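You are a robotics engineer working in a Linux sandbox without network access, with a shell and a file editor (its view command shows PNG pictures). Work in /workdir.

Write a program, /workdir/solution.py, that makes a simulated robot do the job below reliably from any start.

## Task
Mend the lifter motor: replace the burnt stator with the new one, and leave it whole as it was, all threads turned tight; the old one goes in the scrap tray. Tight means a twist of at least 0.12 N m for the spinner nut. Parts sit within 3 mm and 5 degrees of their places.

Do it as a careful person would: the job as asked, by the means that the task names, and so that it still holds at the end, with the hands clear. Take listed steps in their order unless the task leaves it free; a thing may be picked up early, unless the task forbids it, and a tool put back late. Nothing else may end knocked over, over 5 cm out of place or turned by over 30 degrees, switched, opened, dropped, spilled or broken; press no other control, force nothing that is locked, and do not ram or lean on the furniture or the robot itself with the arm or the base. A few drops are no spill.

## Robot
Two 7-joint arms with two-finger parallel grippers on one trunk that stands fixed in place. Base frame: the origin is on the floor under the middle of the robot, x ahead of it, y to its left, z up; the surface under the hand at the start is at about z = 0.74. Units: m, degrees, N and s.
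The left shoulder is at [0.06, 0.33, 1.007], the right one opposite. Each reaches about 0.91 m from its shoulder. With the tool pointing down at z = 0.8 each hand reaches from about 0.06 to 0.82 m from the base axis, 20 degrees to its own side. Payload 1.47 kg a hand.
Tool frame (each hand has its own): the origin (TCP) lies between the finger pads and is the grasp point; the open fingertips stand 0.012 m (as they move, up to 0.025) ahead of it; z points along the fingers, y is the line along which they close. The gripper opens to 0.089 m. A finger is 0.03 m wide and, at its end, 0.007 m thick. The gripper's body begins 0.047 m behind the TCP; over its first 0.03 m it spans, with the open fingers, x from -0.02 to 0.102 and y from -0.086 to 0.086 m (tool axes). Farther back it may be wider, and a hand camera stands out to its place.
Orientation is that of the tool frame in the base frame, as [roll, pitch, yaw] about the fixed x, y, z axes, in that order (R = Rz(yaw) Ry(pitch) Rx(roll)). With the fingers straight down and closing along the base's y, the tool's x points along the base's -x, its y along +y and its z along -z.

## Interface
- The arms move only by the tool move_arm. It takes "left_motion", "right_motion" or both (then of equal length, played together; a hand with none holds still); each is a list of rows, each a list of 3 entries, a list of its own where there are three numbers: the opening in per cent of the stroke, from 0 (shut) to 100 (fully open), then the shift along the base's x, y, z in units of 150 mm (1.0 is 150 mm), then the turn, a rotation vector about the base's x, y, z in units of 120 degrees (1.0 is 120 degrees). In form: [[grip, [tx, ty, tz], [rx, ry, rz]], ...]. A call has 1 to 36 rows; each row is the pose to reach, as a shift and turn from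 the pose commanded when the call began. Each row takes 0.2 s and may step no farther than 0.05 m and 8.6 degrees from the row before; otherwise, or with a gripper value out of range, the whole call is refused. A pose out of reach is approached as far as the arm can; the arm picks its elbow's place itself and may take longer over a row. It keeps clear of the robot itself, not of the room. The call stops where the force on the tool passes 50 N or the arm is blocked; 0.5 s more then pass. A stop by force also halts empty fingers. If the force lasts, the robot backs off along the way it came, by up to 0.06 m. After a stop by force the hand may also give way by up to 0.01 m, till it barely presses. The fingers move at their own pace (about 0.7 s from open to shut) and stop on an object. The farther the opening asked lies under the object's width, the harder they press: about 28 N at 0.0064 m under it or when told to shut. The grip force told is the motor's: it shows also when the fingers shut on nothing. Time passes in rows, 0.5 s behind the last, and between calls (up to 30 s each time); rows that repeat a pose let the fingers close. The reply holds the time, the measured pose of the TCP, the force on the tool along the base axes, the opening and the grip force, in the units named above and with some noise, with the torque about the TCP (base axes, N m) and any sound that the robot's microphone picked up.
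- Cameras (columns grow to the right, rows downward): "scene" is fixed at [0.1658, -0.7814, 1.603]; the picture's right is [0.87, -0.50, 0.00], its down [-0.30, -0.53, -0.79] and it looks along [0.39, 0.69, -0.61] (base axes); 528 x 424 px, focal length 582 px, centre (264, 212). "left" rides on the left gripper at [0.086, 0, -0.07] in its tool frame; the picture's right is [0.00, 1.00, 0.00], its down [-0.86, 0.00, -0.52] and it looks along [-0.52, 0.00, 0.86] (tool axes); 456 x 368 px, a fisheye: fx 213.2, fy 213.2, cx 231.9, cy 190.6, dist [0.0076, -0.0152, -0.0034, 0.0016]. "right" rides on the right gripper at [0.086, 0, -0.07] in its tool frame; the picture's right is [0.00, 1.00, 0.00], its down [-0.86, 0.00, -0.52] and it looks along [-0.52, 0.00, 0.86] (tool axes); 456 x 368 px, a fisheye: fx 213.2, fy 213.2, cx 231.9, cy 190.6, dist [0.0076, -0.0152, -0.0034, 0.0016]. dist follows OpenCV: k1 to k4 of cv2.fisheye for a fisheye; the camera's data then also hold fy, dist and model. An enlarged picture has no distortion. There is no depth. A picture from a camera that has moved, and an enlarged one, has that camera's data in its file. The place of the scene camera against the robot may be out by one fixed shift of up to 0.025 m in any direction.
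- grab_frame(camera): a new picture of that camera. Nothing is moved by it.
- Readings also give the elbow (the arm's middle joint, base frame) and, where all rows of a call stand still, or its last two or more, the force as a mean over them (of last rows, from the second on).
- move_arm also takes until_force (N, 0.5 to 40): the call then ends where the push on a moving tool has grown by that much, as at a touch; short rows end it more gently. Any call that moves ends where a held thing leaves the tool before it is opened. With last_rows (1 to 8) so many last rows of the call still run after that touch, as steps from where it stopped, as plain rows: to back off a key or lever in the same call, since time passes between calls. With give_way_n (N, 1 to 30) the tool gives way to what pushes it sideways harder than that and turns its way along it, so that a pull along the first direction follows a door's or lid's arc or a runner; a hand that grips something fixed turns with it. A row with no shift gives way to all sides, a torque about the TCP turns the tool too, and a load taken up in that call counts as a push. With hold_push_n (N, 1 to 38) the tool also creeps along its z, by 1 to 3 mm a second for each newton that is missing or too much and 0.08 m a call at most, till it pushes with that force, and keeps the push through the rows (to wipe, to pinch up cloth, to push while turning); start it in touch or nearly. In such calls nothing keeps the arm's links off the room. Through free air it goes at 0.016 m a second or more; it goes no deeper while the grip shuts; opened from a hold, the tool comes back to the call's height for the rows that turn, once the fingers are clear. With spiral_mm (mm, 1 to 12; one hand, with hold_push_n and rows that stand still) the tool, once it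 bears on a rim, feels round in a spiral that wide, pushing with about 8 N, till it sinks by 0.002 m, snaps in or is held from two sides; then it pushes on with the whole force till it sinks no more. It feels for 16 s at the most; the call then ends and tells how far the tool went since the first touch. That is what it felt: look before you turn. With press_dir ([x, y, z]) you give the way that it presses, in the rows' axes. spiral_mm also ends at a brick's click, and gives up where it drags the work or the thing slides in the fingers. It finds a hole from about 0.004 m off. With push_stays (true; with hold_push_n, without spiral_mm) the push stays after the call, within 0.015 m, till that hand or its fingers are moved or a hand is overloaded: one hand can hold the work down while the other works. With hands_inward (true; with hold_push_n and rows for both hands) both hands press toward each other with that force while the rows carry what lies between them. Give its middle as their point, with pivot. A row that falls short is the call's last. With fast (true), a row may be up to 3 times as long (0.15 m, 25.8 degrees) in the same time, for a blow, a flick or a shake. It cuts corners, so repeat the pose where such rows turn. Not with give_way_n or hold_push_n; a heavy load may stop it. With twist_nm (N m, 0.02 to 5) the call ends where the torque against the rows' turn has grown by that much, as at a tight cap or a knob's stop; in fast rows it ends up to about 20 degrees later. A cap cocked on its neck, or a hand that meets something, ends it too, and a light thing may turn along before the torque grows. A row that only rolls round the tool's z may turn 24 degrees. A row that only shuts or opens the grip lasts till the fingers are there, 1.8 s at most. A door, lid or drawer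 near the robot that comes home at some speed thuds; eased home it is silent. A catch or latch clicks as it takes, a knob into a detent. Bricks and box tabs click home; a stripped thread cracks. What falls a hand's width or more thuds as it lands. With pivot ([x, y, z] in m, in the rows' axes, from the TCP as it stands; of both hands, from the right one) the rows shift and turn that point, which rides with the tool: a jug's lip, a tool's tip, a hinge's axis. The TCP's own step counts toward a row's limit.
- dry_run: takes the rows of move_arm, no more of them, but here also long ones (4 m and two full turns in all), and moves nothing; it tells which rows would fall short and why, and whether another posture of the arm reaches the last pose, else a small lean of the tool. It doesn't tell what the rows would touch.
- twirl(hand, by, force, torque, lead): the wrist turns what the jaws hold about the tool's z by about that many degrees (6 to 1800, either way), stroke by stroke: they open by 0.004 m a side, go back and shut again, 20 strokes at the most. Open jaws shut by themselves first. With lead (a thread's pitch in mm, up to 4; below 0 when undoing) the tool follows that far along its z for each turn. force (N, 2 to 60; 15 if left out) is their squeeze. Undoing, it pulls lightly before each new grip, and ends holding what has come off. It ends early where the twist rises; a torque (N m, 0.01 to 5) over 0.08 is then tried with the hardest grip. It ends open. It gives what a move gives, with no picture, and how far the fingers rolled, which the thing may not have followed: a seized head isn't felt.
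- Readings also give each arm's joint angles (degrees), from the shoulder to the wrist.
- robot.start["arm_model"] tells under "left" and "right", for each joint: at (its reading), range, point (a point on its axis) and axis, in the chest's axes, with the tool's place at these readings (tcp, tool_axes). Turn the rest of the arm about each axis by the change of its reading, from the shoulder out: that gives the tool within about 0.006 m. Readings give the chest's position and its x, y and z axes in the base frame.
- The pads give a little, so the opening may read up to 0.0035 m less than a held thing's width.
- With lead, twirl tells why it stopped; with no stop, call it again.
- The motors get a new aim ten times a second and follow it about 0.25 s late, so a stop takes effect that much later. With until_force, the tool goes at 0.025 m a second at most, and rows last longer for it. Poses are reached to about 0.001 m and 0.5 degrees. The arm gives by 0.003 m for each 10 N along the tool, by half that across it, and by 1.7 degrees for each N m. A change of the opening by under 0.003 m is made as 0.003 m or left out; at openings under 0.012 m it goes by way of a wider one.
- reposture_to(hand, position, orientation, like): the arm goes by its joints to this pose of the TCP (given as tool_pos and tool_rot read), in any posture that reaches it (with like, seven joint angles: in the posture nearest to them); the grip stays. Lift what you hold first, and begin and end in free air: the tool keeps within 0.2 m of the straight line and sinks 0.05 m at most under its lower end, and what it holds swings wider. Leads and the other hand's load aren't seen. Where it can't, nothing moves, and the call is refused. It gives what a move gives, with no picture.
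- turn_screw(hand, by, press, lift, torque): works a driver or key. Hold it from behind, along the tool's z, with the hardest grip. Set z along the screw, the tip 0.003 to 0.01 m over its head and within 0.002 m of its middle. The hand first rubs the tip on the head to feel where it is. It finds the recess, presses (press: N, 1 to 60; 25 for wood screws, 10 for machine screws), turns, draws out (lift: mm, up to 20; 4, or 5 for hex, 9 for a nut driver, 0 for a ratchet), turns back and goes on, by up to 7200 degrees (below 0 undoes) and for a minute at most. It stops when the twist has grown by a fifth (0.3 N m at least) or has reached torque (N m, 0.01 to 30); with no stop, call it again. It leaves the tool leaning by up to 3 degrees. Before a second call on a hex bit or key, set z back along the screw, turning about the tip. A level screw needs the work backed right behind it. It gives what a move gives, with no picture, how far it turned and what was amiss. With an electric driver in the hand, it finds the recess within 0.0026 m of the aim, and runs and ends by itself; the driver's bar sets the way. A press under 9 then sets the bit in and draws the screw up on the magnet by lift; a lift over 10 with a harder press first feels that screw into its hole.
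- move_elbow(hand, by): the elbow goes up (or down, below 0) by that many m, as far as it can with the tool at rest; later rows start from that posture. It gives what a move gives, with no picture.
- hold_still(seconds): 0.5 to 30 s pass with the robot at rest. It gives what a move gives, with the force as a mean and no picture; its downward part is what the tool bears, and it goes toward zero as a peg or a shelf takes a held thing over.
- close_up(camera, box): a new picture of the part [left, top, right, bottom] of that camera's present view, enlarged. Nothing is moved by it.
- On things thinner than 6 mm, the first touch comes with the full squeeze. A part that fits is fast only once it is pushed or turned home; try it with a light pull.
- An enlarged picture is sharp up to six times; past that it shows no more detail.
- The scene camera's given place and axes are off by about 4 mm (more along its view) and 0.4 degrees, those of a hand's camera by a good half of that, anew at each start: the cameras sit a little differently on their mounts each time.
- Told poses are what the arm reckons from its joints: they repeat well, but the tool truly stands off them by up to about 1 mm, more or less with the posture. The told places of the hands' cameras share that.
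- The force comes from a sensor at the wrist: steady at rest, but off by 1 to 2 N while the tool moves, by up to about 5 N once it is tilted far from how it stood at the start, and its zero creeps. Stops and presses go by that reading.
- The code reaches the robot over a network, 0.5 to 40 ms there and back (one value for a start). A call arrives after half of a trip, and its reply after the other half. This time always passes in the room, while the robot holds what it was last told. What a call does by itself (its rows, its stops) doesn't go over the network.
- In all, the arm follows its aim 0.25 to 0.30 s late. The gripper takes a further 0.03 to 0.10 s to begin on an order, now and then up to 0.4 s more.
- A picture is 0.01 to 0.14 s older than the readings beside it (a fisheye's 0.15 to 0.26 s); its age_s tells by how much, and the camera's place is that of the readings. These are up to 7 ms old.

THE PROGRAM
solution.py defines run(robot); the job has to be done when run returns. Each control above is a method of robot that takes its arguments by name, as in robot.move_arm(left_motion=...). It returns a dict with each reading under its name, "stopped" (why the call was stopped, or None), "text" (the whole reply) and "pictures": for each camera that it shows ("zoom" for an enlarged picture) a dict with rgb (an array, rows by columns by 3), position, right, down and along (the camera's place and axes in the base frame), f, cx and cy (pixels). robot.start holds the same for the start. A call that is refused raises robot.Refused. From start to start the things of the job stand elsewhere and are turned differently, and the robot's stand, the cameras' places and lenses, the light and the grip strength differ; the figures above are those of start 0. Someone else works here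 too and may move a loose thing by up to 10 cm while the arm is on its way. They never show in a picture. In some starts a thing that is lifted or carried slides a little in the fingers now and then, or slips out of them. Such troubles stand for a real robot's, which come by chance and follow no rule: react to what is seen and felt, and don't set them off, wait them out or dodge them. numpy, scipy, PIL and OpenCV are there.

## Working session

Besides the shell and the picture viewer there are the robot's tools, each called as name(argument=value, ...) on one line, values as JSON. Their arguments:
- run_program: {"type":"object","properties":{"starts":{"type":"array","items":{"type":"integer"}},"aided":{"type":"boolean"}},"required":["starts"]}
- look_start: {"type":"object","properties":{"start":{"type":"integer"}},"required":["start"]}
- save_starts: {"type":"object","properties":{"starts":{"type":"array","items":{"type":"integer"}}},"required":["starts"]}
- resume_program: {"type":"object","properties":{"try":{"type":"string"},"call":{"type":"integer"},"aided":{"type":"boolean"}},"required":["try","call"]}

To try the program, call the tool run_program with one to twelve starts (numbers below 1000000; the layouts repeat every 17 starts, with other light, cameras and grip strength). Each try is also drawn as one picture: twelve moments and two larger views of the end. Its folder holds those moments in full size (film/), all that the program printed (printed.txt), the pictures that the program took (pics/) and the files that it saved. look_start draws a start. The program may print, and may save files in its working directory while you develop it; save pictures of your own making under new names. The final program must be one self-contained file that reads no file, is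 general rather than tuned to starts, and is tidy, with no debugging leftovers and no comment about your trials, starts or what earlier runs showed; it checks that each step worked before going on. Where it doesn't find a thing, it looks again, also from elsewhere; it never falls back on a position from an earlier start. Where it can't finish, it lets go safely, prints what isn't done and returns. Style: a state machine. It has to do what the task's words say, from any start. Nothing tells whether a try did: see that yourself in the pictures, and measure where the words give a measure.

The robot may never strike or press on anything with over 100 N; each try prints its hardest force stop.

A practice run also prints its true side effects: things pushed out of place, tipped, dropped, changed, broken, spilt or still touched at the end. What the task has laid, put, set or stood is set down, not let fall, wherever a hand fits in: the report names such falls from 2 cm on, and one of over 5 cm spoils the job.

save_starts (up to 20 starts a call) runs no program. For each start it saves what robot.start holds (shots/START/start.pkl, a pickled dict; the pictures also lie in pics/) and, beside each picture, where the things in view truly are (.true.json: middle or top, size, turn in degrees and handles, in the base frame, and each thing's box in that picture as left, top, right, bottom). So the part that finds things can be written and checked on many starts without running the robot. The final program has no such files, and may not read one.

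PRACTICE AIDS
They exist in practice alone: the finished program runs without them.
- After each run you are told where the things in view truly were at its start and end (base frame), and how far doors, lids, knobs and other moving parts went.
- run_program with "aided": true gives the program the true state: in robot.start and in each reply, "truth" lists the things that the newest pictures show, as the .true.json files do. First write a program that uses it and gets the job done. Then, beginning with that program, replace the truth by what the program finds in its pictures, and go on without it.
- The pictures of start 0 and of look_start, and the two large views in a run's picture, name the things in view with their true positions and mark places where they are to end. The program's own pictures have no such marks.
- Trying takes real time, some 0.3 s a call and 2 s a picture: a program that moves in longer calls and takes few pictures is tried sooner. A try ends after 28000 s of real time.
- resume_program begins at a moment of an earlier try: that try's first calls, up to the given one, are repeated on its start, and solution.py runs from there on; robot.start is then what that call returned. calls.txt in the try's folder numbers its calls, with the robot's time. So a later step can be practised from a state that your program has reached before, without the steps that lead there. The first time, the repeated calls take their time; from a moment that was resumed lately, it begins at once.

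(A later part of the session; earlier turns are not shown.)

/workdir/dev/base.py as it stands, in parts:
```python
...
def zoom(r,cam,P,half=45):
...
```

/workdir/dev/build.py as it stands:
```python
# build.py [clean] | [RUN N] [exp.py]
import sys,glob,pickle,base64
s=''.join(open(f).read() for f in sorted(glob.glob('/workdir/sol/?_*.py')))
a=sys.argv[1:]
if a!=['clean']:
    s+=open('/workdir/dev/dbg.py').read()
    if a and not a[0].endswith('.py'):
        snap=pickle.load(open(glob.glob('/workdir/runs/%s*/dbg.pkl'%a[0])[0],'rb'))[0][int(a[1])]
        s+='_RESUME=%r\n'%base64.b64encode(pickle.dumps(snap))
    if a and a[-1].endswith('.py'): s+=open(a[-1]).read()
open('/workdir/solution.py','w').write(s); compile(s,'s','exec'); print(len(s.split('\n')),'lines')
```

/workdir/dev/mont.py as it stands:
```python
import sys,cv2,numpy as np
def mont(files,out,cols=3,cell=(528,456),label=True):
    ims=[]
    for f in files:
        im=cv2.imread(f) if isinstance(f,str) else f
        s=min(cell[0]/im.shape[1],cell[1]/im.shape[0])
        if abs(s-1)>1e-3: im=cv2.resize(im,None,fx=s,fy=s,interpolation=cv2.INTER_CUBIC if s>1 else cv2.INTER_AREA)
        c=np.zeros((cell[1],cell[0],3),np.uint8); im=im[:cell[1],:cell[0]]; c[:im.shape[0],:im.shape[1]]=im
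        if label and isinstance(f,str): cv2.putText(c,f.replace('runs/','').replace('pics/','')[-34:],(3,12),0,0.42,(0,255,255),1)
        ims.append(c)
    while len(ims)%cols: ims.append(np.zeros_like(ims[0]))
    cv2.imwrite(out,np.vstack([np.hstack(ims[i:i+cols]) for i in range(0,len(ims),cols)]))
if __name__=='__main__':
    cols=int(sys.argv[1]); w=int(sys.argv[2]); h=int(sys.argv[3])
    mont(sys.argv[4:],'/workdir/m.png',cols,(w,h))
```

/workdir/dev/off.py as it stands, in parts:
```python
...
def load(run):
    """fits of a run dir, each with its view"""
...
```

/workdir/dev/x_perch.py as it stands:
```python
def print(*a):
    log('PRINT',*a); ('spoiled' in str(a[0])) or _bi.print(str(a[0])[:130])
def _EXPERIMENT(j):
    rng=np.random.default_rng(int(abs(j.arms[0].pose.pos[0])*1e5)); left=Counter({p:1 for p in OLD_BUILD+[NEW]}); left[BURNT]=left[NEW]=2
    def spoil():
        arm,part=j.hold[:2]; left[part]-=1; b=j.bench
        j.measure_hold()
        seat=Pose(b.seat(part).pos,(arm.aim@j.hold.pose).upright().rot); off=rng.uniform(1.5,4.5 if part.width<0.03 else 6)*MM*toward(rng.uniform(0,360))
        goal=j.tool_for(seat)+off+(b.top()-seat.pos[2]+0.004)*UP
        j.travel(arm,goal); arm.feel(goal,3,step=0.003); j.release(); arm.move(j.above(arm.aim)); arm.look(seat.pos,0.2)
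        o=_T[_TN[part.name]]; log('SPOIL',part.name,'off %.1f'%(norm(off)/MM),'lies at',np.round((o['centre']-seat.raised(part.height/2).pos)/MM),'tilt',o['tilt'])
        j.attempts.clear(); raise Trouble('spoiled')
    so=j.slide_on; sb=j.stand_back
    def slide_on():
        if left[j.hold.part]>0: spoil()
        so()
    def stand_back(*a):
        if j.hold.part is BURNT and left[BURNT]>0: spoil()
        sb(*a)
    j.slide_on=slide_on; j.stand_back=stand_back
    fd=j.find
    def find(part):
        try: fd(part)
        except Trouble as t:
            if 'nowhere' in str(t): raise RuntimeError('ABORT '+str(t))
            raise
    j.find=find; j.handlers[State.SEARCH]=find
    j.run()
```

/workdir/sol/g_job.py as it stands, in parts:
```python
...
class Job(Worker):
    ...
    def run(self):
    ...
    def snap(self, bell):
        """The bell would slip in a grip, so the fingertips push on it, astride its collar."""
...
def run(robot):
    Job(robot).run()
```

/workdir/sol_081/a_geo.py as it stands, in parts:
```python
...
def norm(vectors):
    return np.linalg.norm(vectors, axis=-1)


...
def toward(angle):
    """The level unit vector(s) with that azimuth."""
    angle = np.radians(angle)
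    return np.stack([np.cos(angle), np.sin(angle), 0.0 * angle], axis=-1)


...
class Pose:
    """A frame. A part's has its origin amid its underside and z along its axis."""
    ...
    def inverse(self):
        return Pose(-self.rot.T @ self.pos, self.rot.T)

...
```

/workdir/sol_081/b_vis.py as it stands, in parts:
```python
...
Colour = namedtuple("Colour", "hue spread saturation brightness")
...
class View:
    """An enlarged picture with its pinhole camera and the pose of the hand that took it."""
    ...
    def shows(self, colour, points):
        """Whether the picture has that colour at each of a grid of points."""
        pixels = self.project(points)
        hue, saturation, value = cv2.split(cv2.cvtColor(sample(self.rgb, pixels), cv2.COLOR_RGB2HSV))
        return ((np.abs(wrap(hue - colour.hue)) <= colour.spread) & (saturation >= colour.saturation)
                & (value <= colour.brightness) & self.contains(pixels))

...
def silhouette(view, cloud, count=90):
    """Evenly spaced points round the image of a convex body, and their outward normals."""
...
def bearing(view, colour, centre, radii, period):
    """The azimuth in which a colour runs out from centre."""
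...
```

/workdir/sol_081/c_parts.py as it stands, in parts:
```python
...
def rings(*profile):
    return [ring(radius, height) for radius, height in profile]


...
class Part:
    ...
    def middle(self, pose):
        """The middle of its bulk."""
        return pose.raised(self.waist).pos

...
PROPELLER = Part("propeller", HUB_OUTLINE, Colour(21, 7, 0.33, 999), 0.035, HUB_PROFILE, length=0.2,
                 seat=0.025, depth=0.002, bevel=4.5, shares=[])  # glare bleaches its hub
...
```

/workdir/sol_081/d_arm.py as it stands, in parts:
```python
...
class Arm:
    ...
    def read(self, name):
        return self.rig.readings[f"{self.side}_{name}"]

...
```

```bash
cd /workdir && sed -i 's/left\[BURNT\]=left\[NEW\]=2/left[BURNT]=left[NEW]=0; left[PROPELLER]=2/' dev/x_perch.py && python dev/build.py dev/x_perch.py
```

```text
2093 lines
```

run_program(starts=[9,12,1,6,7], aided=true)

```text
start 9: the program ran to its end; ended at 775 s after 342 calls; force stops 0; side effects: none; picture: runs/088_start9/film.png
truly, at the start (base frame, m): new stator middle [0.689, -0.152, 0.747], turned 95.0 degrees; lifter propeller middle [0.64, 0.08, 0.808], turned -90.0 degrees; propeller washer middle [0.64, 0.08, 0.816], turned -90.0 degrees; motor bell middle [0.64, 0.08, 0.804], turned -90.0 degrees; spinner nut middle [0.64, 0.08, 0.832], turned -90.0 degrees; scrap tray top [0.728, 0.124, 0.758], turned 179.0 degrees; motor boom middle [0.64, 0.146, 0.774], turned -90.0 degrees; motor repair board middle [0.64, 0.08, 0.755], turned -90.0 degrees; scrap tray middle [0.728, 0.124, 0.766], turned 179.0 degrees; orange crew t-shirt middle [0.399, -0.5, 0.77], its own corners (two of the hem, then the upper outer ends) [[0.321, -0.479, 0.742], [0.387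, -0.529, 0.745], [0.386, -0.586, 0.741], [0.343, -0.411, 0.741]], the middle of its top edge [0.497, -0.525, 0.749], 18% lying open
truly, at the end (base frame, m): new stator middle [0.641, 0.081, 0.785], turned 29.0 degrees; lifter propeller middle [0.685, 0.073, 0.764], turned -69.0 degrees; propeller washer middle [0.561, 0.201, 0.757], turned -76.0 degrees; motor bell middle [0.641, 0.08, 0.804], turned -90.0 degrees; spinner nut middle [0.56, 0.01, 0.766], turned -49.0 degrees; burnt stator middle [0.729, 0.123, 0.765], turned -166.0 degrees; scrap tray top [0.728, 0.124, 0.758], turned 179.0 degrees; orange crew t-shirt middle [0.399, -0.5, 0.77], its own corners (two of the hem, then the upper outer ends) [[0.321, -0.479, 0.742], [0.387, -0.529, 0.745], [0.386, -0.586, 0.741], [0.343, -0.411, 0.741]], the middle of its top edge [0.497, -0.525, 0.749], 18% lying open; motor boom middle [0.641, 0.146, 0.774], turned -90.0 degrees; motor repair board middle [0.64, 0.08, 0.755], turned -90.0 degrees; scrap tray middle [0.728, 0.124, 0.766], turned 179.0 degrees; video plug middle [0.453, 0.708, 0.746], turned 90.0 degrees
Setback while trying to fit the propeller: the propeller is no longer where it was.
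Setback while trying to fit the propeller: the propeller is no longer where it was.
Setback while trying to fit the propeller: the propeller is no longer where it was.
Setback while trying to fit the propeller: the propeller is no longer where it was.
Setback while trying to fit the propeller: the propeller is no longer where it was.
Setback while trying to fit the propeller: the propeller is no longer where it was.
Setback while trying to fit the propeller: the propeller is no longer where it was.
Setback while trying to fit the propeller: the propeller is no longer where it was.
Not done: could not fit the propeller, nor do what follows.

start 12: the program ran to its end; ended at 1857 s after 941 calls; force stops 0; side effects: none; picture: runs/088_start12/film.png
truly, at the start (base frame, m): new stator middle [0.737, 0.085, 0.761], turned 35.0 degrees; lifter propeller middle [0.64, 0.13, 0.808], turned -90.0 degrees; propeller washer middle [0.64, 0.13, 0.816], turned -90.0 degrees; motor bell middle [0.64, 0.13, 0.804], turned -90.0 degrees; spinner nut middle [0.64, 0.13, 0.832], turned -90.0 degrees; scrap tray top [0.644, -0.098, 0.754], turned -176.0 degrees; scrap tray middle [0.644, -0.1, 0.761], turned -176.0 degrees; motor repair board middle [0.64, 0.13, 0.755], turned -90.0 degrees
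truly, at the end (base frame, m): new stator middle [0.636, 0.131, 0.785], turned 59.0 degrees; lifter propeller middle [0.573, 0.13, 0.764], turned -80.0 degrees; propeller washer middle [0.566, 0.011, 0.757], turned -95.0 degrees; motor bell middle [0.635, 0.131, 0.804], turned -95.0 degrees; spinner nut middle [0.565, 0.071, 0.766], turned -23.0 degrees; burnt stator middle [0.641, -0.106, 0.759], turned 138.0 degrees; scrap tray top [0.641, -0.101, 0.753], turned -178.0 degrees; orange crew t-shirt middle [0.398, -0.45, 0.77], its own corners (two of the hem, then the upper outer ends) [[0.321, -0.429, 0.742], [0.387, -0.479, 0.745], [0.386, -0.536, 0.741], [0.343, -0.361, 0.741]], the middle of its top edge [0.497, -0.475, 0.749], 18% lying open; motor boom middle [0.635, 0.196, 0.774], turned -90.0 degrees; motor repair board middle [0.635, 0.131, 0.755], turned -90.0 degrees; scrap tray middle [0.641, -0.103, 0.761], turned -178.0 degrees
Setback while trying to fit the propeller: the propeller lies otherwise than it seemed.
Not done: could not stand the propeller up, nor do what follows.

start 1: the program ran to its end; ended at 1022 s after 509 calls; force stops 0; side effects: none; picture: runs/088_start1/film.png
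truly, at the start (base frame, m): new stator middle [0.708, 0.103, 0.761], turned 44.0 degrees; lifter propeller middle [0.74, 0.18, 0.808], turned -90.0 degrees; propeller washer middle [0.74, 0.18, 0.816], turned -90.0 degrees; motor bell middle [0.74, 0.18, 0.804], turned -90.0 degrees; spinner nut middle [0.74, 0.18, 0.832], turned -90.0 degrees; scrap tray top [0.751, -0.054, 0.754], turned -57.0 degrees; motor boom middle [0.74, 0.245, 0.774], turned -90.0 degrees; motor repair board middle [0.74, 0.18, 0.755], turned -90.0 degrees
truly, at the end (base frame, m): new stator middle [0.741, 0.179, 0.785], turned 32.0 degrees; lifter propeller middle [0.738, 0.179, 0.827], turned -80.0 degrees; propeller washer middle [0.659, 0.049, 0.757], turned -96.0 degrees; motor bell middle [0.741, 0.179, 0.804], turned -93.0 degrees; spinner nut middle [0.65, 0.129, 0.766], turned -22.0 degrees; burnt stator middle [0.751, -0.057, 0.76], turned -88.0 degrees; scrap tray top [0.751, -0.055, 0.754], turned -57.0 degrees; orange crew t-shirt middle [0.498, -0.4, 0.77], its own corners (two of the hem, then the upper outer ends) [[0.421, -0.379, 0.742], [0.487, -0.429, 0.745], [0.486, -0.486, 0.741], [0.443, -0.311, 0.741]], the middle of its top edge [0.597, -0.425, 0.749], 18% lying open; motor boom middle [0.741, 0.245, 0.774], turned -90.0 degrees; motor repair board middle [0.74, 0.18, 0.755], turned -90.0 degrees
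Setback while trying to lay the burnt stator in the scrap tray: the right arm stopped in row 6 (right hand): the held thing left t
Setback while trying to move the propeller to a free place: the propeller is no longer where it was.
Setback while trying to move the propeller to a free place: the propeller is no longer where it was.
Setback while trying to move the propeller to a free place: the propeller is no longer where it was.
Setback while trying to move the propeller to a free place: the propeller is no longer where it was.
Setback while trying to move the propeller to a free place: the propeller is no longer where it was.
Setback while trying to move the propeller to a free place: the propeller is no longer where it was.
Setback while trying to move the propeller to a free place: the propeller is no longer where it was.
Setback while trying to move the propeller to a free place: the propeller is no longer where it was.
Not done: could not move the propeller to a free place, nor do what follows.

start 6: the program ran to its end; ended at 1003 s after 538 calls; force stops 0; side effects: none; picture: runs/088_start6/film.png
truly, at the start (base frame, m): new stator middle [0.723, 0.141, 0.761], turned 149.0 degrees; lifter propeller middle [0.64, 0.13, 0.808], turned -90.0 degrees; propeller washer middle [0.64, 0.13, 0.816], turned -90.0 degrees; motor bell middle [0.64, 0.13, 0.804], turned -90.0 degrees; spinner nut middle [0.64, 0.13, 0.832], turned -90.0 degrees; burnt stator middle [0.64, 0.13, 0.785], turned -90.0 degrees; scrap tray top [0.67, -0.109, 0.753], turned 133.0 degrees; motor boom middle [0.64, 0.195, 0.774], turned -90.0 degrees; motor repair board middle [0.64, 0.13, 0.755], turned -90.0 degrees; scrap tray middle [0.67, -0.111, 0.761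], turned 133.0 degrees
truly, at the end (base frame, m): new stator middle [0.641, 0.129, 0.785], turned 120.0 degrees; lifter propeller middle [0.638, 0.129, 0.827], turned -90.0 degrees; propeller washer middle [0.58, 0.0, 0.757], turned -95.0 degrees; motor bell middle [0.641, 0.129, 0.804], turned -92.0 degrees; spinner nut middle [0.56, 0.06, 0.766], turned -75.0 degrees; burnt stator middle [0.67, -0.112, 0.76], turned -78.0 degrees; scrap tray top [0.67, -0.11, 0.753], turned 133.0 degrees; orange crew t-shirt middle [0.398, -0.45, 0.77], its own corners (two of the hem, then the upper outer ends) [[0.321, -0.429, 0.742], [0.387, -0.479, 0.745], [0.386, -0.536, 0.741], [0.343, -0.361, 0.741]], the middle of its top edge [0.497, -0.475, 0.749], 18% lying open; motor boom middle [0.641, 0.195, 0.774], turned -90.0 degrees; motor repair board middle [0.64, 0.13, 0.755], turned -90.0 degrees; scrap tray middle [0.67, -0.112, 0.761], turned 133.0 degrees
Setback while trying to move the propeller to a free place: the propeller is no longer where it was.
Setback while trying to move the propeller to a free place: the propeller is no longer where it was.
Setback while trying to move the propeller to a free place: the propeller is no longer where it was.
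Setback while trying to move the propeller to a free place: the propeller is no longer where it was.
Setback while trying to move the propeller to a free place: the propeller is no longer where it was.
Setback while trying to move the propeller to a free place: the propeller is no longer where it was.
Setback while trying to move the propeller to a free place: the propeller is no longer where it was.
Setback while trying to move the propeller to a free place: the propeller is no longer where it was.
Not done: could not move the propeller to a free place, nor do what follows.

start 7: the program ran to its end; ended at 1191 s after 521 calls; force stops 0; side effects: none; picture: runs/088_start7/film.png
truly, at the start (base frame, m): new stator middle [0.745, -0.095, 0.761], turned -43.0 degrees; lifter propeller middle [0.69, 0.08, 0.808], turned -90.0 degrees; propeller washer middle [0.69, 0.08, 0.816], turned -90.0 degrees; motor bell middle [0.69, 0.08, 0.804], turned -90.0 degrees; spinner nut middle [0.69, 0.08, 0.832], turned -90.0 degrees; scrap tray top [0.784, 0.05, 0.758], turned 30.0 degrees; motor boom middle [0.69, 0.145, 0.774], turned -90.0 degrees; motor repair board middle [0.69, 0.08, 0.755], turned -90.0 degrees
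truly, at the end (base frame, m): lifter propeller middle [0.69, 0.081, 0.808], turned -89.0 degrees; propeller washer middle [0.69, 0.08, 0.816], turned 169.0 degrees; motor bell middle [0.69, 0.08, 0.804], turned -90.0 degrees; spinner nut middle [0.69, 0.08, 0.832], turned 97.0 degrees; burnt stator middle [0.784, 0.049, 0.765], turned -120.0 degrees; scrap tray top [0.784, 0.05, 0.758], turned 30.0 degrees; orange crew t-shirt middle [0.448, -0.5, 0.77], its own corners (two of the hem, then the upper outer ends) [[0.371, -0.479, 0.742], [0.437, -0.529, 0.745], [0.436, -0.586, 0.741], [0.393, -0.411, 0.741]], the middle of its top edge [0.547, -0.525, 0.749], 18% lying open; motor boom middle [0.69, 0.146, 0.774], turned -90.0 degrees; motor repair board middle [0.69, 0.08, 0.755], turned -90.0 degrees; video plug middle [0.504, 0.708, 0.746], turned 90.0 degrees
Setback while trying to stand the spinner nut up: the spinner nut lies otherwise than it seemed.
The motor is mended, and the burnt stator lies in the scrap tray.
```

```bash
cd /workdir && for s in 9 1 6; do echo == $s; grep -nE "SPOIL prop" -A200 runs/088_start$s/log.txt | grep -E "STATE|SPOIL|FOUND|PLAN prop|PRINT" | cut -c1-170 | head -9; n=$(grep -nE "no longer" runs/088_start$s/log.txt | head -1 | cut -d: -f1); sed -n "$((n-4)),$((n-1))p" runs/088_start$s/log.txt | cut -c1-200; done; echo == 12; grep -nE "SPOIL prop" -A2000 runs/088_start12/log.txt | grep -E "STATE|SPOIL|FOUND|PRINT" | cut -c1-170 | head -50
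```

```text
== 9
276:SPOIL propeller off 3.8 lies at [ 43.  -6. -44.] tilt 137
277-PRINT Setback while trying to fit the propeller: spoiled.
290-  FOUND propeller [0.6773 0.0668 0.7587] tilt 41 0.28/0.28/0.20/0.79* was None err [-4.8 -4.6 -1.5] tt 137
293-  PLAN propeller None
294-  PLAN propeller (75.3, 'left', 'head', -68, 'lean', 0, 'off', -33, 'turn', 0.0)
295-STATE 245 FIT propeller t 653.4
296-  PLAN propeller None
297-  PLAN propeller None
298-  PLAN propeller (75.3, 'left', 'head', -68, 'lean', 0, 'off', -33, 'turn', 0.0)
  PLAN propeller None
  PLAN propeller (75.3, 'left', 'head', -68, 'lean', 0, 'off', -33, 'turn', 0.0)
  246 move<travel<reach L 11 [0.6907, 0.0411, 0.87] [180.0, -7.7, -67.7] J7 -39.3 E1.17 F [-0.22, 1.34, 0.29] g 0.0283   
  247 FIT <genexpr> propeller 0.31 [0.6831 0.0701 0.7592] tilt 32.7 yaw 110.9 moved [5.8 3.3 0.5] err [ 0.3 -1.3 -0.6] true tilt 137 yaw -69.0
== 1
308:SPOIL propeller off 3.4 lies at [-2. -2. 19.] tilt 39
309-PRINT Setback while trying to fit the propeller: spoiled.
345-  FOUND propeller [0.7414 0.181  0.8236] tilt 38 0.11/0.11/0.44/0.95* was None err [0.4 1.3 0.6] tt 39
348-  PLAN propeller (181.4, 'left', 'head', -83, 'lean', 15, 'off', -5, 'turn', 0.0)
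349-STATE 283 MOVE propeller t 650.4
350-  PLAN propeller (181.4, 'left', 'head', -83, 'lean', 15, 'off', -5, 'turn', 0.0)
354-PRINT Setback while trying to move the propeller to a free place: the propeller is no longer where it was.
390-  FOUND propeller [0.7414 0.1811 0.8229] tilt 38 0.12/0.12/0.47/0.96* was None err [ 0.4  1.4 -0.1] tt 39
393-  PLAN propeller (182.3, 'right', 'head', 97, 'lean', 15, 'off', -5, 'turn', 0.0)
  PLAN propeller (181.4, 'left', 'head', -83, 'lean', 15, 'off', -5, 'turn', 0.0)
  284 move<travel<reach L 4 [0.6845, 0.1932, 0.8754] [-179.9, -25.2, -12.3] J7 7.3 E1.25 F [-0.35, 0.12, 0.35] g 0.0276   
  285 move<travel<reach L 17 [0.7229, 0.1796, 0.8823] [-141.4, -9.3, -90.3] J7 -40.6 E1.24 F [-0.54, 0.29, 0.53] g 0.0276   
  286 FIT <genexpr> propeller 0.49 [0.7408 0.1806 0.8246] tilt 38.8 yaw -81.7 moved [-0.6 -0.4  1. ] err [-0.2  0.9  1.5] true tilt 39 yaw -80.0
== 6
310:SPOIL propeller off 3.0 lies at [-3. -0. 19.] tilt 37
311-PRINT Setback while trying to fit the propeller: spoiled.
356-  FOUND propeller [0.6413 0.1288 0.8232] tilt 36 0.12/0.12/0.43/0.94* was None err [ 0.4 -0.3  0.3] tt 37
359-  PLAN propeller (169.2, 'right', 'head', 88, 'lean', 15, 'off', -5, 'turn', 0.0)
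360-STATE 287 MOVE propeller t 625.9
361-  PLAN propeller (169.2, 'right', 'head', 88, 'lean', 15, 'off', -5, 'turn', 0.0)
366-PRINT Setback while trying to move the propeller to a free place: the propeller is no longer where it was.
411-  FOUND propeller [0.6416 0.1286 0.8227] tilt 36 0.10/0.10/0.46/0.95* was None err [ 0.7 -0.5 -0.2] tt 37
414-  PLAN propeller (173.5, 'left', 'head', 268, 'lean', 15, 'off', -5, 'turn', 0.0)
  288 move<travel<travel L 4 [0.5872, 0.1475, 0.8748] [179.9, -25.1, -19.1] J7 37.8 E1.26 F [-0.71, -0.12, 0.3] g 0.0888   
  289 move<travel<travel L 10 [0.48, 0.3594, 0.9997] [179.9, -15.1, 0.0] J7 26.8 E1.25 F [-1.0, 0.22, 0.26] g 0.0888   
  290 move<travel<reach R 19 [0.6238, 0.1259, 0.8823] [142.7, -13.5, 97.8] J7 -2.5 E1.20 F [1.64, -1.81, -0.22] g 0.0277   
  291 FIT <genexpr> propeller 0.48 [0.64   0.1304 0.8242] tilt 36.9 yaw -92.2 moved [-1.3  1.7  1. ] err [-1.   1.5  1.2] true tilt 37 yaw -90.0
== 12
256:SPOIL propeller off 1.7 lies at [-3.  0. 18.] tilt 46
257-PRINT Setback while trying to fit the propeller: spoiled.
289-  FOUND propeller [0.6425 0.1304 0.8247] tilt 45 0.10/0.10/0.38/0.95* was None err [1.  0.7 1.3] tt 46
293-STATE 234 RIGHT propeller t 605.4
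320-  FOUND propeller [0.5929 0.1231 0.7546] tilt 0 0.82*/0.82* was [108. -33.   7.] err [1.9 0.1 0.6] tt 0
329-STATE 261 FIT propeller t 658.4
356-  FOUND propeller [0.707  0.0887 0.7547] tilt 0 0.84*/0.84*/0.83/0.83 was [-6.  1.  6.] err [1.  0.7 0.7] tt 0
364-STATE 289 FIT propeller t 712.8
383:SPOIL propeller off 4.3 lies at [-63.  -2. -44.] tilt 103
384-PRINT Setback while trying to fit the propeller: spoiled.
407-  FOUND propeller [0.6426 0.1303 0.7876] tilt 0 0.17/0.17/0.81*/0.86 was None err [63.6  1.3 28.6] tt 103
412-STATE 324 FIT propeller t 758.8
418-PRINT Setback while trying to fit the propeller: the propeller lies otherwise than it seemed.
434-  FOUND propeller [0.6426 0.1303 0.7867] tilt 0 0.22/0.22/0.86*/0.86 was [-1.  0.  6.] err [63.6  1.3 27.7] tt 103
439-STATE 335 FIT propeller t 772.5
477-  FOUND propeller [0.6425 0.1305 0.7874] tilt 0 0.18/0.18/0.82*/0.86 was [ 49. -59. -27.] err [63.5  1.5 28.4] tt 103
491-  FOUND propeller [0.6427 0.1304 0.7969] tilt 180 0.19/0.19/0.84*/0.85 was [ -0.   0. -10.] err [63.7  1.4 27.9] tt 103
495-STATE 371 RIGHT propeller t 835.6
531-  FOUND propeller [0.639  0.1304 0.7893] tilt 8 0.28/0.28/0.74/0.87* was [ 63. -49. -29.] err [60.4  1.3 30.3] tt 103
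548-  FOUND propeller [0.6379 0.1302 0.7985] tilt 173 0.22/0.22/0.77/0.86* was [ 1.  0. -9.] err [60.4  1.5 29.5] tt 103
552-STATE 408 RIGHT propeller t 897.7
586-  FOUND propeller [0.6339 0.1312 0.789 ] tilt 7 0.31/0.31/0.71/0.87* was [ 68. -50. -28.] err [59.4  2.2 30. ] tt 103
602-  FOUND propeller [0.6344 0.131  0.789 ] tilt 8 0.17/0.17/0.76/0.86* was [-0.  0.  0.] err [59.6  1.9 29.9] tt 103
607-STATE 443 MOVE propeller t 957.7
643-  FOUND propeller [0.6378 0.1312 0.7875] tilt 0 0.18/0.18/0.81*/0.85 was [ 64. -40. -27.] err [63.8  2.2 28.5] tt 103
657-  FOUND propeller [0.638  0.1309 0.7969] tilt 180 0.20/0.20/0.83*/0.85 was [-0.  0. -9.] err [64.   1.9 27.9] tt 103
661-STATE 478 RIGHT propeller t 1023.6
696-  FOUND propeller [0.6337 0.1312 0.7891] tilt 7 0.24/0.24/0.77/0.88* was [ 68. -50. -28.] err [60.2  1.2 30. ] tt 103
713-  FOUND propeller [0.6343 0.1314 0.7885] tilt 8 0.19/0.19/0.74/0.86* was [-1. -0.  1.] err [60.6  1.3 29.4] tt 103
718-STATE 513 MOVE propeller t 1083.0
752-  FOUND propeller [0.6372 0.1313 0.7874] tilt 0 0.21/0.21/0.81*/0.84 was [ 65. -40. -27.] err [64.2  1.3 28.4] tt 103
767-  FOUND propeller [0.6374 0.1313 0.7967] tilt 180 0.21/0.21/0.86*/0.86 was [-0. -0. -9.] err [64.4  1.3 27.7] tt 103
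771-STATE 548 RIGHT propeller t 1148.7
806-  FOUND propeller [0.6332 0.1317 0.7884] tilt 6 0.31/0.31/0.74/0.87* was [ 69. -50. -28.] err [59.6  1.7 29.4] tt 103
821-  FOUND propeller [0.6339 0.1319 0.7886] tilt 7 0.24/0.24/0.74/0.86* was [-1. -0. -0.] err [60.3  1.6 29.5] tt 103
826-STATE 584 MOVE propeller t 1210.3
862-  FOUND propeller [0.637  0.1313 0.7873] tilt 0 0.16/0.16/0.83*/0.86 was [ 65. -40. -26.] err [64.   1.3 28.3] tt 103
876-  FOUND propeller [0.6373 0.1312 0.797 ] tilt 180 0.19/0.19/0.86*/0.86 was [ -0.   0. -10.] err [64.3  1.2 28. ] tt 103
880-STATE 620 RIGHT propeller t 1277.3
915-  FOUND propeller [0.633  0.1312 0.7889] tilt 7 0.33/0.33/0.73/0.86* was [ 69. -50. -28.] err [59.4  1.2 29.9] tt 103
930-  FOUND propeller [0.6339 0.1311 0.7878] tilt 9 0.19/0.19/0.78/0.86* was [-1.  0.  1.] err [60.1  1.3 28.7] tt 103
935-STATE 655 FIT propeller t 1337.3
971-  FOUND propeller [0.6368 0.1314 0.7875] tilt 0 0.18/0.18/0.82*/0.85 was [ 65. -40. -27.] err [63.8  1.4 28.5] tt 103
984-  FOUND propeller [0.637  0.1314 0.7967] tilt 180 0.24/0.24/0.86*/0.86 was [-0.  0. -9.] err [64.   1.4 27.7] tt 103
988-STATE 691 RIGHT propeller t 1400.6
1022-  FOUND propeller [0.6332 0.1318 0.7883] tilt 6 0.32/0.32/0.72/0.85* was [ 69. -50. -27.] err [59.7  1.6 29.2] tt 103
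1037-  FOUND propeller [0.6333 0.1311 0.7875] tilt 5 0.18/0.18/0.76/0.86* was [-0.  1.  1.] err [59.9  1.  28.5] tt 103
1042-STATE 726 FIT propeller t 1460.4
1080-  FOUND propeller [0.6366 0.1316 0.7874] tilt 0 0.17/0.17/0.81*/0.85 was [ 65. -40. -27.] err [63.6  1.6 28.4] tt 103
1092-  FOUND propeller [0.637  0.1314 0.7868] tilt 0 0.24/0.24/0.83*/0.85 was [-0.  0.  1.] err [64.   1.4 27.8] tt 103
```

```bash
cd /workdir && grep -n "def bearing" -A22 sol/b_vis.py; grep -n "def shows" -B1 -A14 sol/b_vis.py; ls runs/088_start12/fit_32*.jpg runs/088_start9/fit_24*; python dev/mont.py 3 400 400 runs/088_start1/fit_286.jpg runs/088_start6/fit_291.jpg runs/088_start9/fit_243.jpg runs/088_start9/fit_247.jpg $(ls runs/088_start12/fit_32*.jpg | head -2)
```

```text
247:def bearing(view, colour, centre, radii, period):
248-    """The azimuth in which a colour runs out from centre."""
249-    angles = np.arange(360.0)
250-    rays = centre + np.linspace(*radii, 30)[:, None, None] * toward(angles)
251-    cover = view.shows(colour, rays).reshape(-1, period).mean(axis=0)
252-    offsets = wrap(angles[:period] - angles[:period, None], period)
253-    peak = np.argmax(np.exp(-(offsets / 6.0) ** 2) @ cover)
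254-    weights = cover * (np.abs(offsets[peak]) < 10)
255-    return angles[peak] + weights @ offsets[peak] / (weights.sum() + 1e-9)
256-
257-
258-def teeth(view, pose):
259-    """A stator's pose, turned by the least angle that puts a tooth on its x axis."""
260-    angles = np.arange(0.0, 360.0, 2.0)
261-    shades = sample(view.rgb, view.project(pose(0.0125 * toward(angles) + 0.013 * UP))[None])[0, :, 0]
262-    phase = np.angle(shades @ np.exp(12j * np.radians(angles)), deg=True) / 12
263-    return pose @ Pose((0, 0, 0), turn(phase * UP))
51-
52:    def shows(self, colour, points):
53-        """Whether the picture has that colour at each of a grid of points."""
54-        pixels = self.project(points)
55-        hue, saturation, value = cv2.split(cv2.cvtColor(sample(self.rgb, pixels), cv2.COLOR_RGB2HSV))
56-        return ((np.abs(wrap(hue - colour.hue)) <= colour.spread) & (saturation >= colour.saturation)
57-                & (value <= colour.brightness) & self.contains(pixels))
58-
59-    def stands_out(self, points):
60-        """Whether the picture differs from its surroundings at each of a grid of points."""
61-        pixels = self.project(points)
62-        rgb = np.minimum(sample(self.rgb, pixels), 255).astype(np.uint8)
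63-        return (norm(rgb - cv2.medianBlur(rgb, 41).astype(float)) > 45) & self.contains(pixels)
64-
65-    def behind_fingers(self, points):
66-        """Whether the wide open fingers hide each point."""
runs/088_start12/fit_322.jpg
runs/088_start12/fit_326.jpg
runs/088_start9/fit_243.jpg
runs/088_start9/fit_247.jpg
```

View /workdir/m.png

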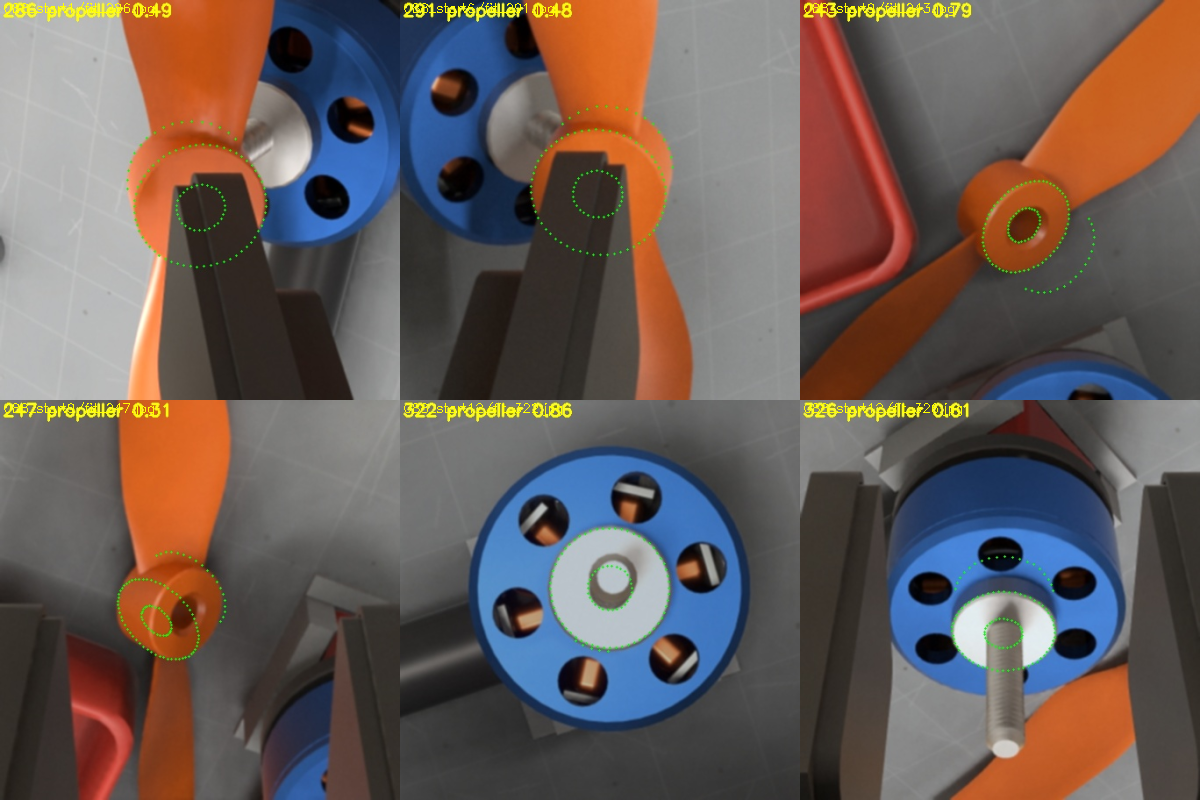

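```bash
cd /workdir && cat > dev/t_hubcol.py <<'E'
exec(open('/workdir/dev/off.py').read())
rows=[]
for r in sorted(glob.glob('/workdir/runs/0[3-9]*/dbg.pkl')):
    try: snap,fits=pickle.load(open(r,'rb'))
    except Exception as e: continue
    seen=0
    for f in fits:
        if f['name']!='propeller' or f['sup']<0.55 or 'pic' not in f: continue
        p=dict(f['pic']); p['rgb']=cv2.imdecode(p['rgb'],1); P=Pose(*f['pose'])
        s=snap[max([k for k in snap if k<=f['n']] or [min(snap)])]
        tool=Pose(*f['tool']); side=int(np.argmin([norm(np.array(a['mount'][0])-tool.inverse()(f['eye'])) for a in s['arms']]))
        v=View(p,f['eye'],tool,s['arms'][side].get('balance',np.ones(3)))
        border=silhouette(v,P(np.concatenate(rings(*PROPELLER.profile))))[0]
        inside=np.linspace(PROPELLER.middle(P)+0*border,border,11)[5:10]
        t=f['truth'].get('lifter propeller'); err=norm(np.array(t['centre'])-PROPELLER.middle(P)) if t else -1
        rows.append((r.split('/')[-2],f['n'],f['sup'],err,f['by'])+tuple(v.shows(c,inside).mean() for c in (PROPELLER.colour,Colour(21,12,0.25,999),Colour(21,15,0.15,999))))
pickle.dump(rows,open('/tmp/hub.pkl','wb'))
good=[r for r in rows if r[3]<0.01]; bad=[r for r in rows if r[3]>=0.01]
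print(len(good),len(bad))
for r in sorted(good,key=lambda r:r[6])[:14]: print('good',r[0],r[1],'%.2f %.3f'%r[2:4],r[4],np.round(r[5:],2))
for r in sorted(bad,key=lambda r:-r[6])[:10]: print('bad',r[0],r[1],'%.2f %.3f'%r[2:4],r[4],np.round(r[5:],2))
E
timeout 560 python dev/t_hubcol.py
```

```text
Traceback (most recent call last):
  File "/workdir/dev/t_hubcol.py", line 10, in <module>
    s=snap[max([k for k in snap if k<=f['n']] or [min(snap)])]
                                                  ~~~^^^^^^
ValueError: min() iterable argument is empty
```

```bash
cd /workdir && sed -i 's/^    seen=0/    if not snap: continue/' dev/t_hubcol.py && timeout 560 python dev/t_hubcol.py
```

```text
776 39
good 035_start207 103 1.00 0.006 <genexpr> [0.   0.   0.03]
good 035_start207 210 1.00 0.006 <genexpr> [0. 0. 0.]
good 036_start207 301 1.00 0.006 <genexpr> [0. 0. 0.]
good 049_start401 150 1.00 -1.000 <genexpr> [0. 0. 0.]
good 049_start401 187 1.00 -1.000 <genexpr> [0. 0. 0.]
good 049_start401 305 1.00 -1.000 <genexpr> [0.   0.   0.03]
good 049_start401 419 1.00 -1.000 <genexpr> [0. 0. 0.]
good 051_start511 98 1.00 -1.000 <genexpr> [0.   0.   0.09]
good 051_start511 212 0.99 -1.000 <genexpr> [0.   0.01 0.1 ]
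good 051_start511 150 1.00 -1.000 <genexpr> [0.   0.01 0.16]
good 049_start401 401 1.00 -1.000 <genexpr> [0.   0.04 0.17]
good 036_start207 275 1.00 0.006 <genexpr> [0.   0.2  0.51]
good 036_start207 341 1.00 0.007 <genexpr> [0.   0.3  0.59]
good 051_start511 198 0.99 -1.000 <genexpr> [0.   0.32 0.49]
bad 088_start12 322 0.86 0.070 <genexpr> [0.   0.   0.01]
bad 088_start12 326 0.61 0.067 <genexpr> [0.   0.   0.06]
bad 088_start12 333 0.86 0.069 <genexpr> [0.   0.   0.01]
bad 088_start12 361 0.86 0.070 <genexpr> [0.   0.   0.01]
bad 088_start12 369 0.85 0.069 <genexpr> [0. 0. 0.]
bad 088_start12 373 0.58 0.067 <genexpr> [0.   0.   0.06]
bad 088_start12 398 0.87 0.068 <genexpr> [0.   0.   0.04]
bad 088_start12 406 0.86 0.067 <genexpr> [0.   0.   0.02]
bad 088_start12 433 0.87 0.067 <genexpr> [0.   0.   0.04]
bad 088_start12 441 0.86 0.067 <genexpr> [0.   0.   0.02]
```

```bash
cd /workdir && cat > dev/t_blade.py <<'E'
exec(open('/workdir/dev/off.py').read())
rows=[]
for r in sorted(glob.glob('/workdir/runs/0[3-9]*/dbg.pkl')):
    d=r[:-8]
    try: snap,fits=pickle.load(open(r,'rb'))
    except Exception as e: continue
    if not snap: continue
    calls=[int(l.split()[0]) for l in open(d+'/calls.txt') if 'close_up' in l]
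    files=sorted(glob.glob(d+'/pics/*zoom.png'))
    if len(files)!=len(calls) or min(snap)>0: continue
    pics=dict(zip(calls,files))
    for f in fits:
        if f['name']!='propeller' or f['sup']<0.57 or 'pic' not in f or f['n']+1 not in pics: continue
        p=json.load(open(pics[f['n']+1][:-3]+'json')); p['rgb']=cv2.imread(pics[f['n']+1])[:,:,::-1]; P=Pose(*f['pose'])
        s=snap[max([k for k in snap if k<=f['n']])]
        tool=Pose(*f['tool']); side=int(np.argmin([norm(np.array(a['mount'][0])-tool.inverse()(f['eye'])) for a in s['arms']]))
        v=View(p,f['eye'],tool,s['arms'][side].get('balance',np.ones(3)))
        m=PROPELLER.middle(P); tips=bearing(v,PROPELLER.colour,m,(0.07,0.097),180)
        t=f['truth'].get('lifter propeller'); err=norm(np.array(t['centre'])-m) if t else -1
        c=[v.shows(PROPELLER.colour,(m+np.linspace(0.012,R,20)[:,None]*toward(tips+k))[None]).mean() for R in (0.04,0.06) for k in (0,180)]
        rows.append((d.split('/')[-1],f['n'],f['sup'],err,P.tilt,*c))
good=[r for r in rows if r[3]<0.01]; bad=[r for r in rows if r[3]>=0.01]
print(len(good),len(bad))
for r in sorted(good,key=lambda r:r[7]+r[8])[:10]: print('good',r[0],r[1],'%.2f %.3f %.0f'%r[2:5],np.round(r[5:],2))
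for r in sorted(bad,key=lambda r:-r[7]-r[8])[:6]: print('bad',r[0],r[1],'%.2f %.3f %.0f'%r[2:5],np.round(r[5:],2))
E
timeout 560 python dev/t_blade.py
```

```text
445 39
good 086_start12 352 0.91 0.003 6 [0. 0. 0. 0.]
good 086_start12 550 0.92 0.003 5 [0. 0. 0. 0.]
good 086_start12 591 0.83 0.004 16 [0. 0. 0. 0.]
good 086_start12 525 0.83 0.001 2 [0.2  0.   0.15 0.  ]
good 086_start12 521 0.92 0.004 6 [0.4  0.   0.65 0.  ]
good 036_start207 301 1.00 0.006 2 [0.6  0.6  0.35 0.35]
good 045_start104 208 0.99 0.005 4 [0.55 0.   0.75 0.  ]
good 049_start401 419 1.00 -1.000 1 [0.6  0.   0.75 0.  ]
good 086_start12 567 0.94 0.003 6 [0.65 0.   0.75 0.  ]
good 036_start207 275 1.00 0.006 2 [0.65 0.65 0.4  0.4 ]
bad 088_start12 689 0.86 0.070 8 [0.1  0.1  0.05 0.1 ]
bad 088_start12 795 0.87 0.070 9 [0.05 0.1  0.05 0.1 ]
bad 088_start12 333 0.86 0.069 3 [0.1  0.05 0.05 0.05]
bad 088_start12 476 0.85 0.070 3 [0.05 0.1  0.05 0.05]
bad 088_start12 546 0.86 0.070 4 [0.05 0.05 0.05 0.05]
bad 088_start12 759 0.85 0.070 3 [0.05 0.05 0.05 0.05]
```

```bash
cd /workdir && python - <<'E'
import glob,subprocess
d='runs/086_start12'
calls=[int(l.split()[0]) for l in open(d+'/calls.txt') if 'close_up' in l]
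pics=dict(zip(calls,sorted(glob.glob(d+'/pics/*zoom.png'))))
subprocess.run(['python','dev/mont.py','4','330','330']+[x for n in (352,550,591,525) for x in (d+'/fit_%03d.jpg'%n,pics[n+1])])
E
```

```text
(no output)
```

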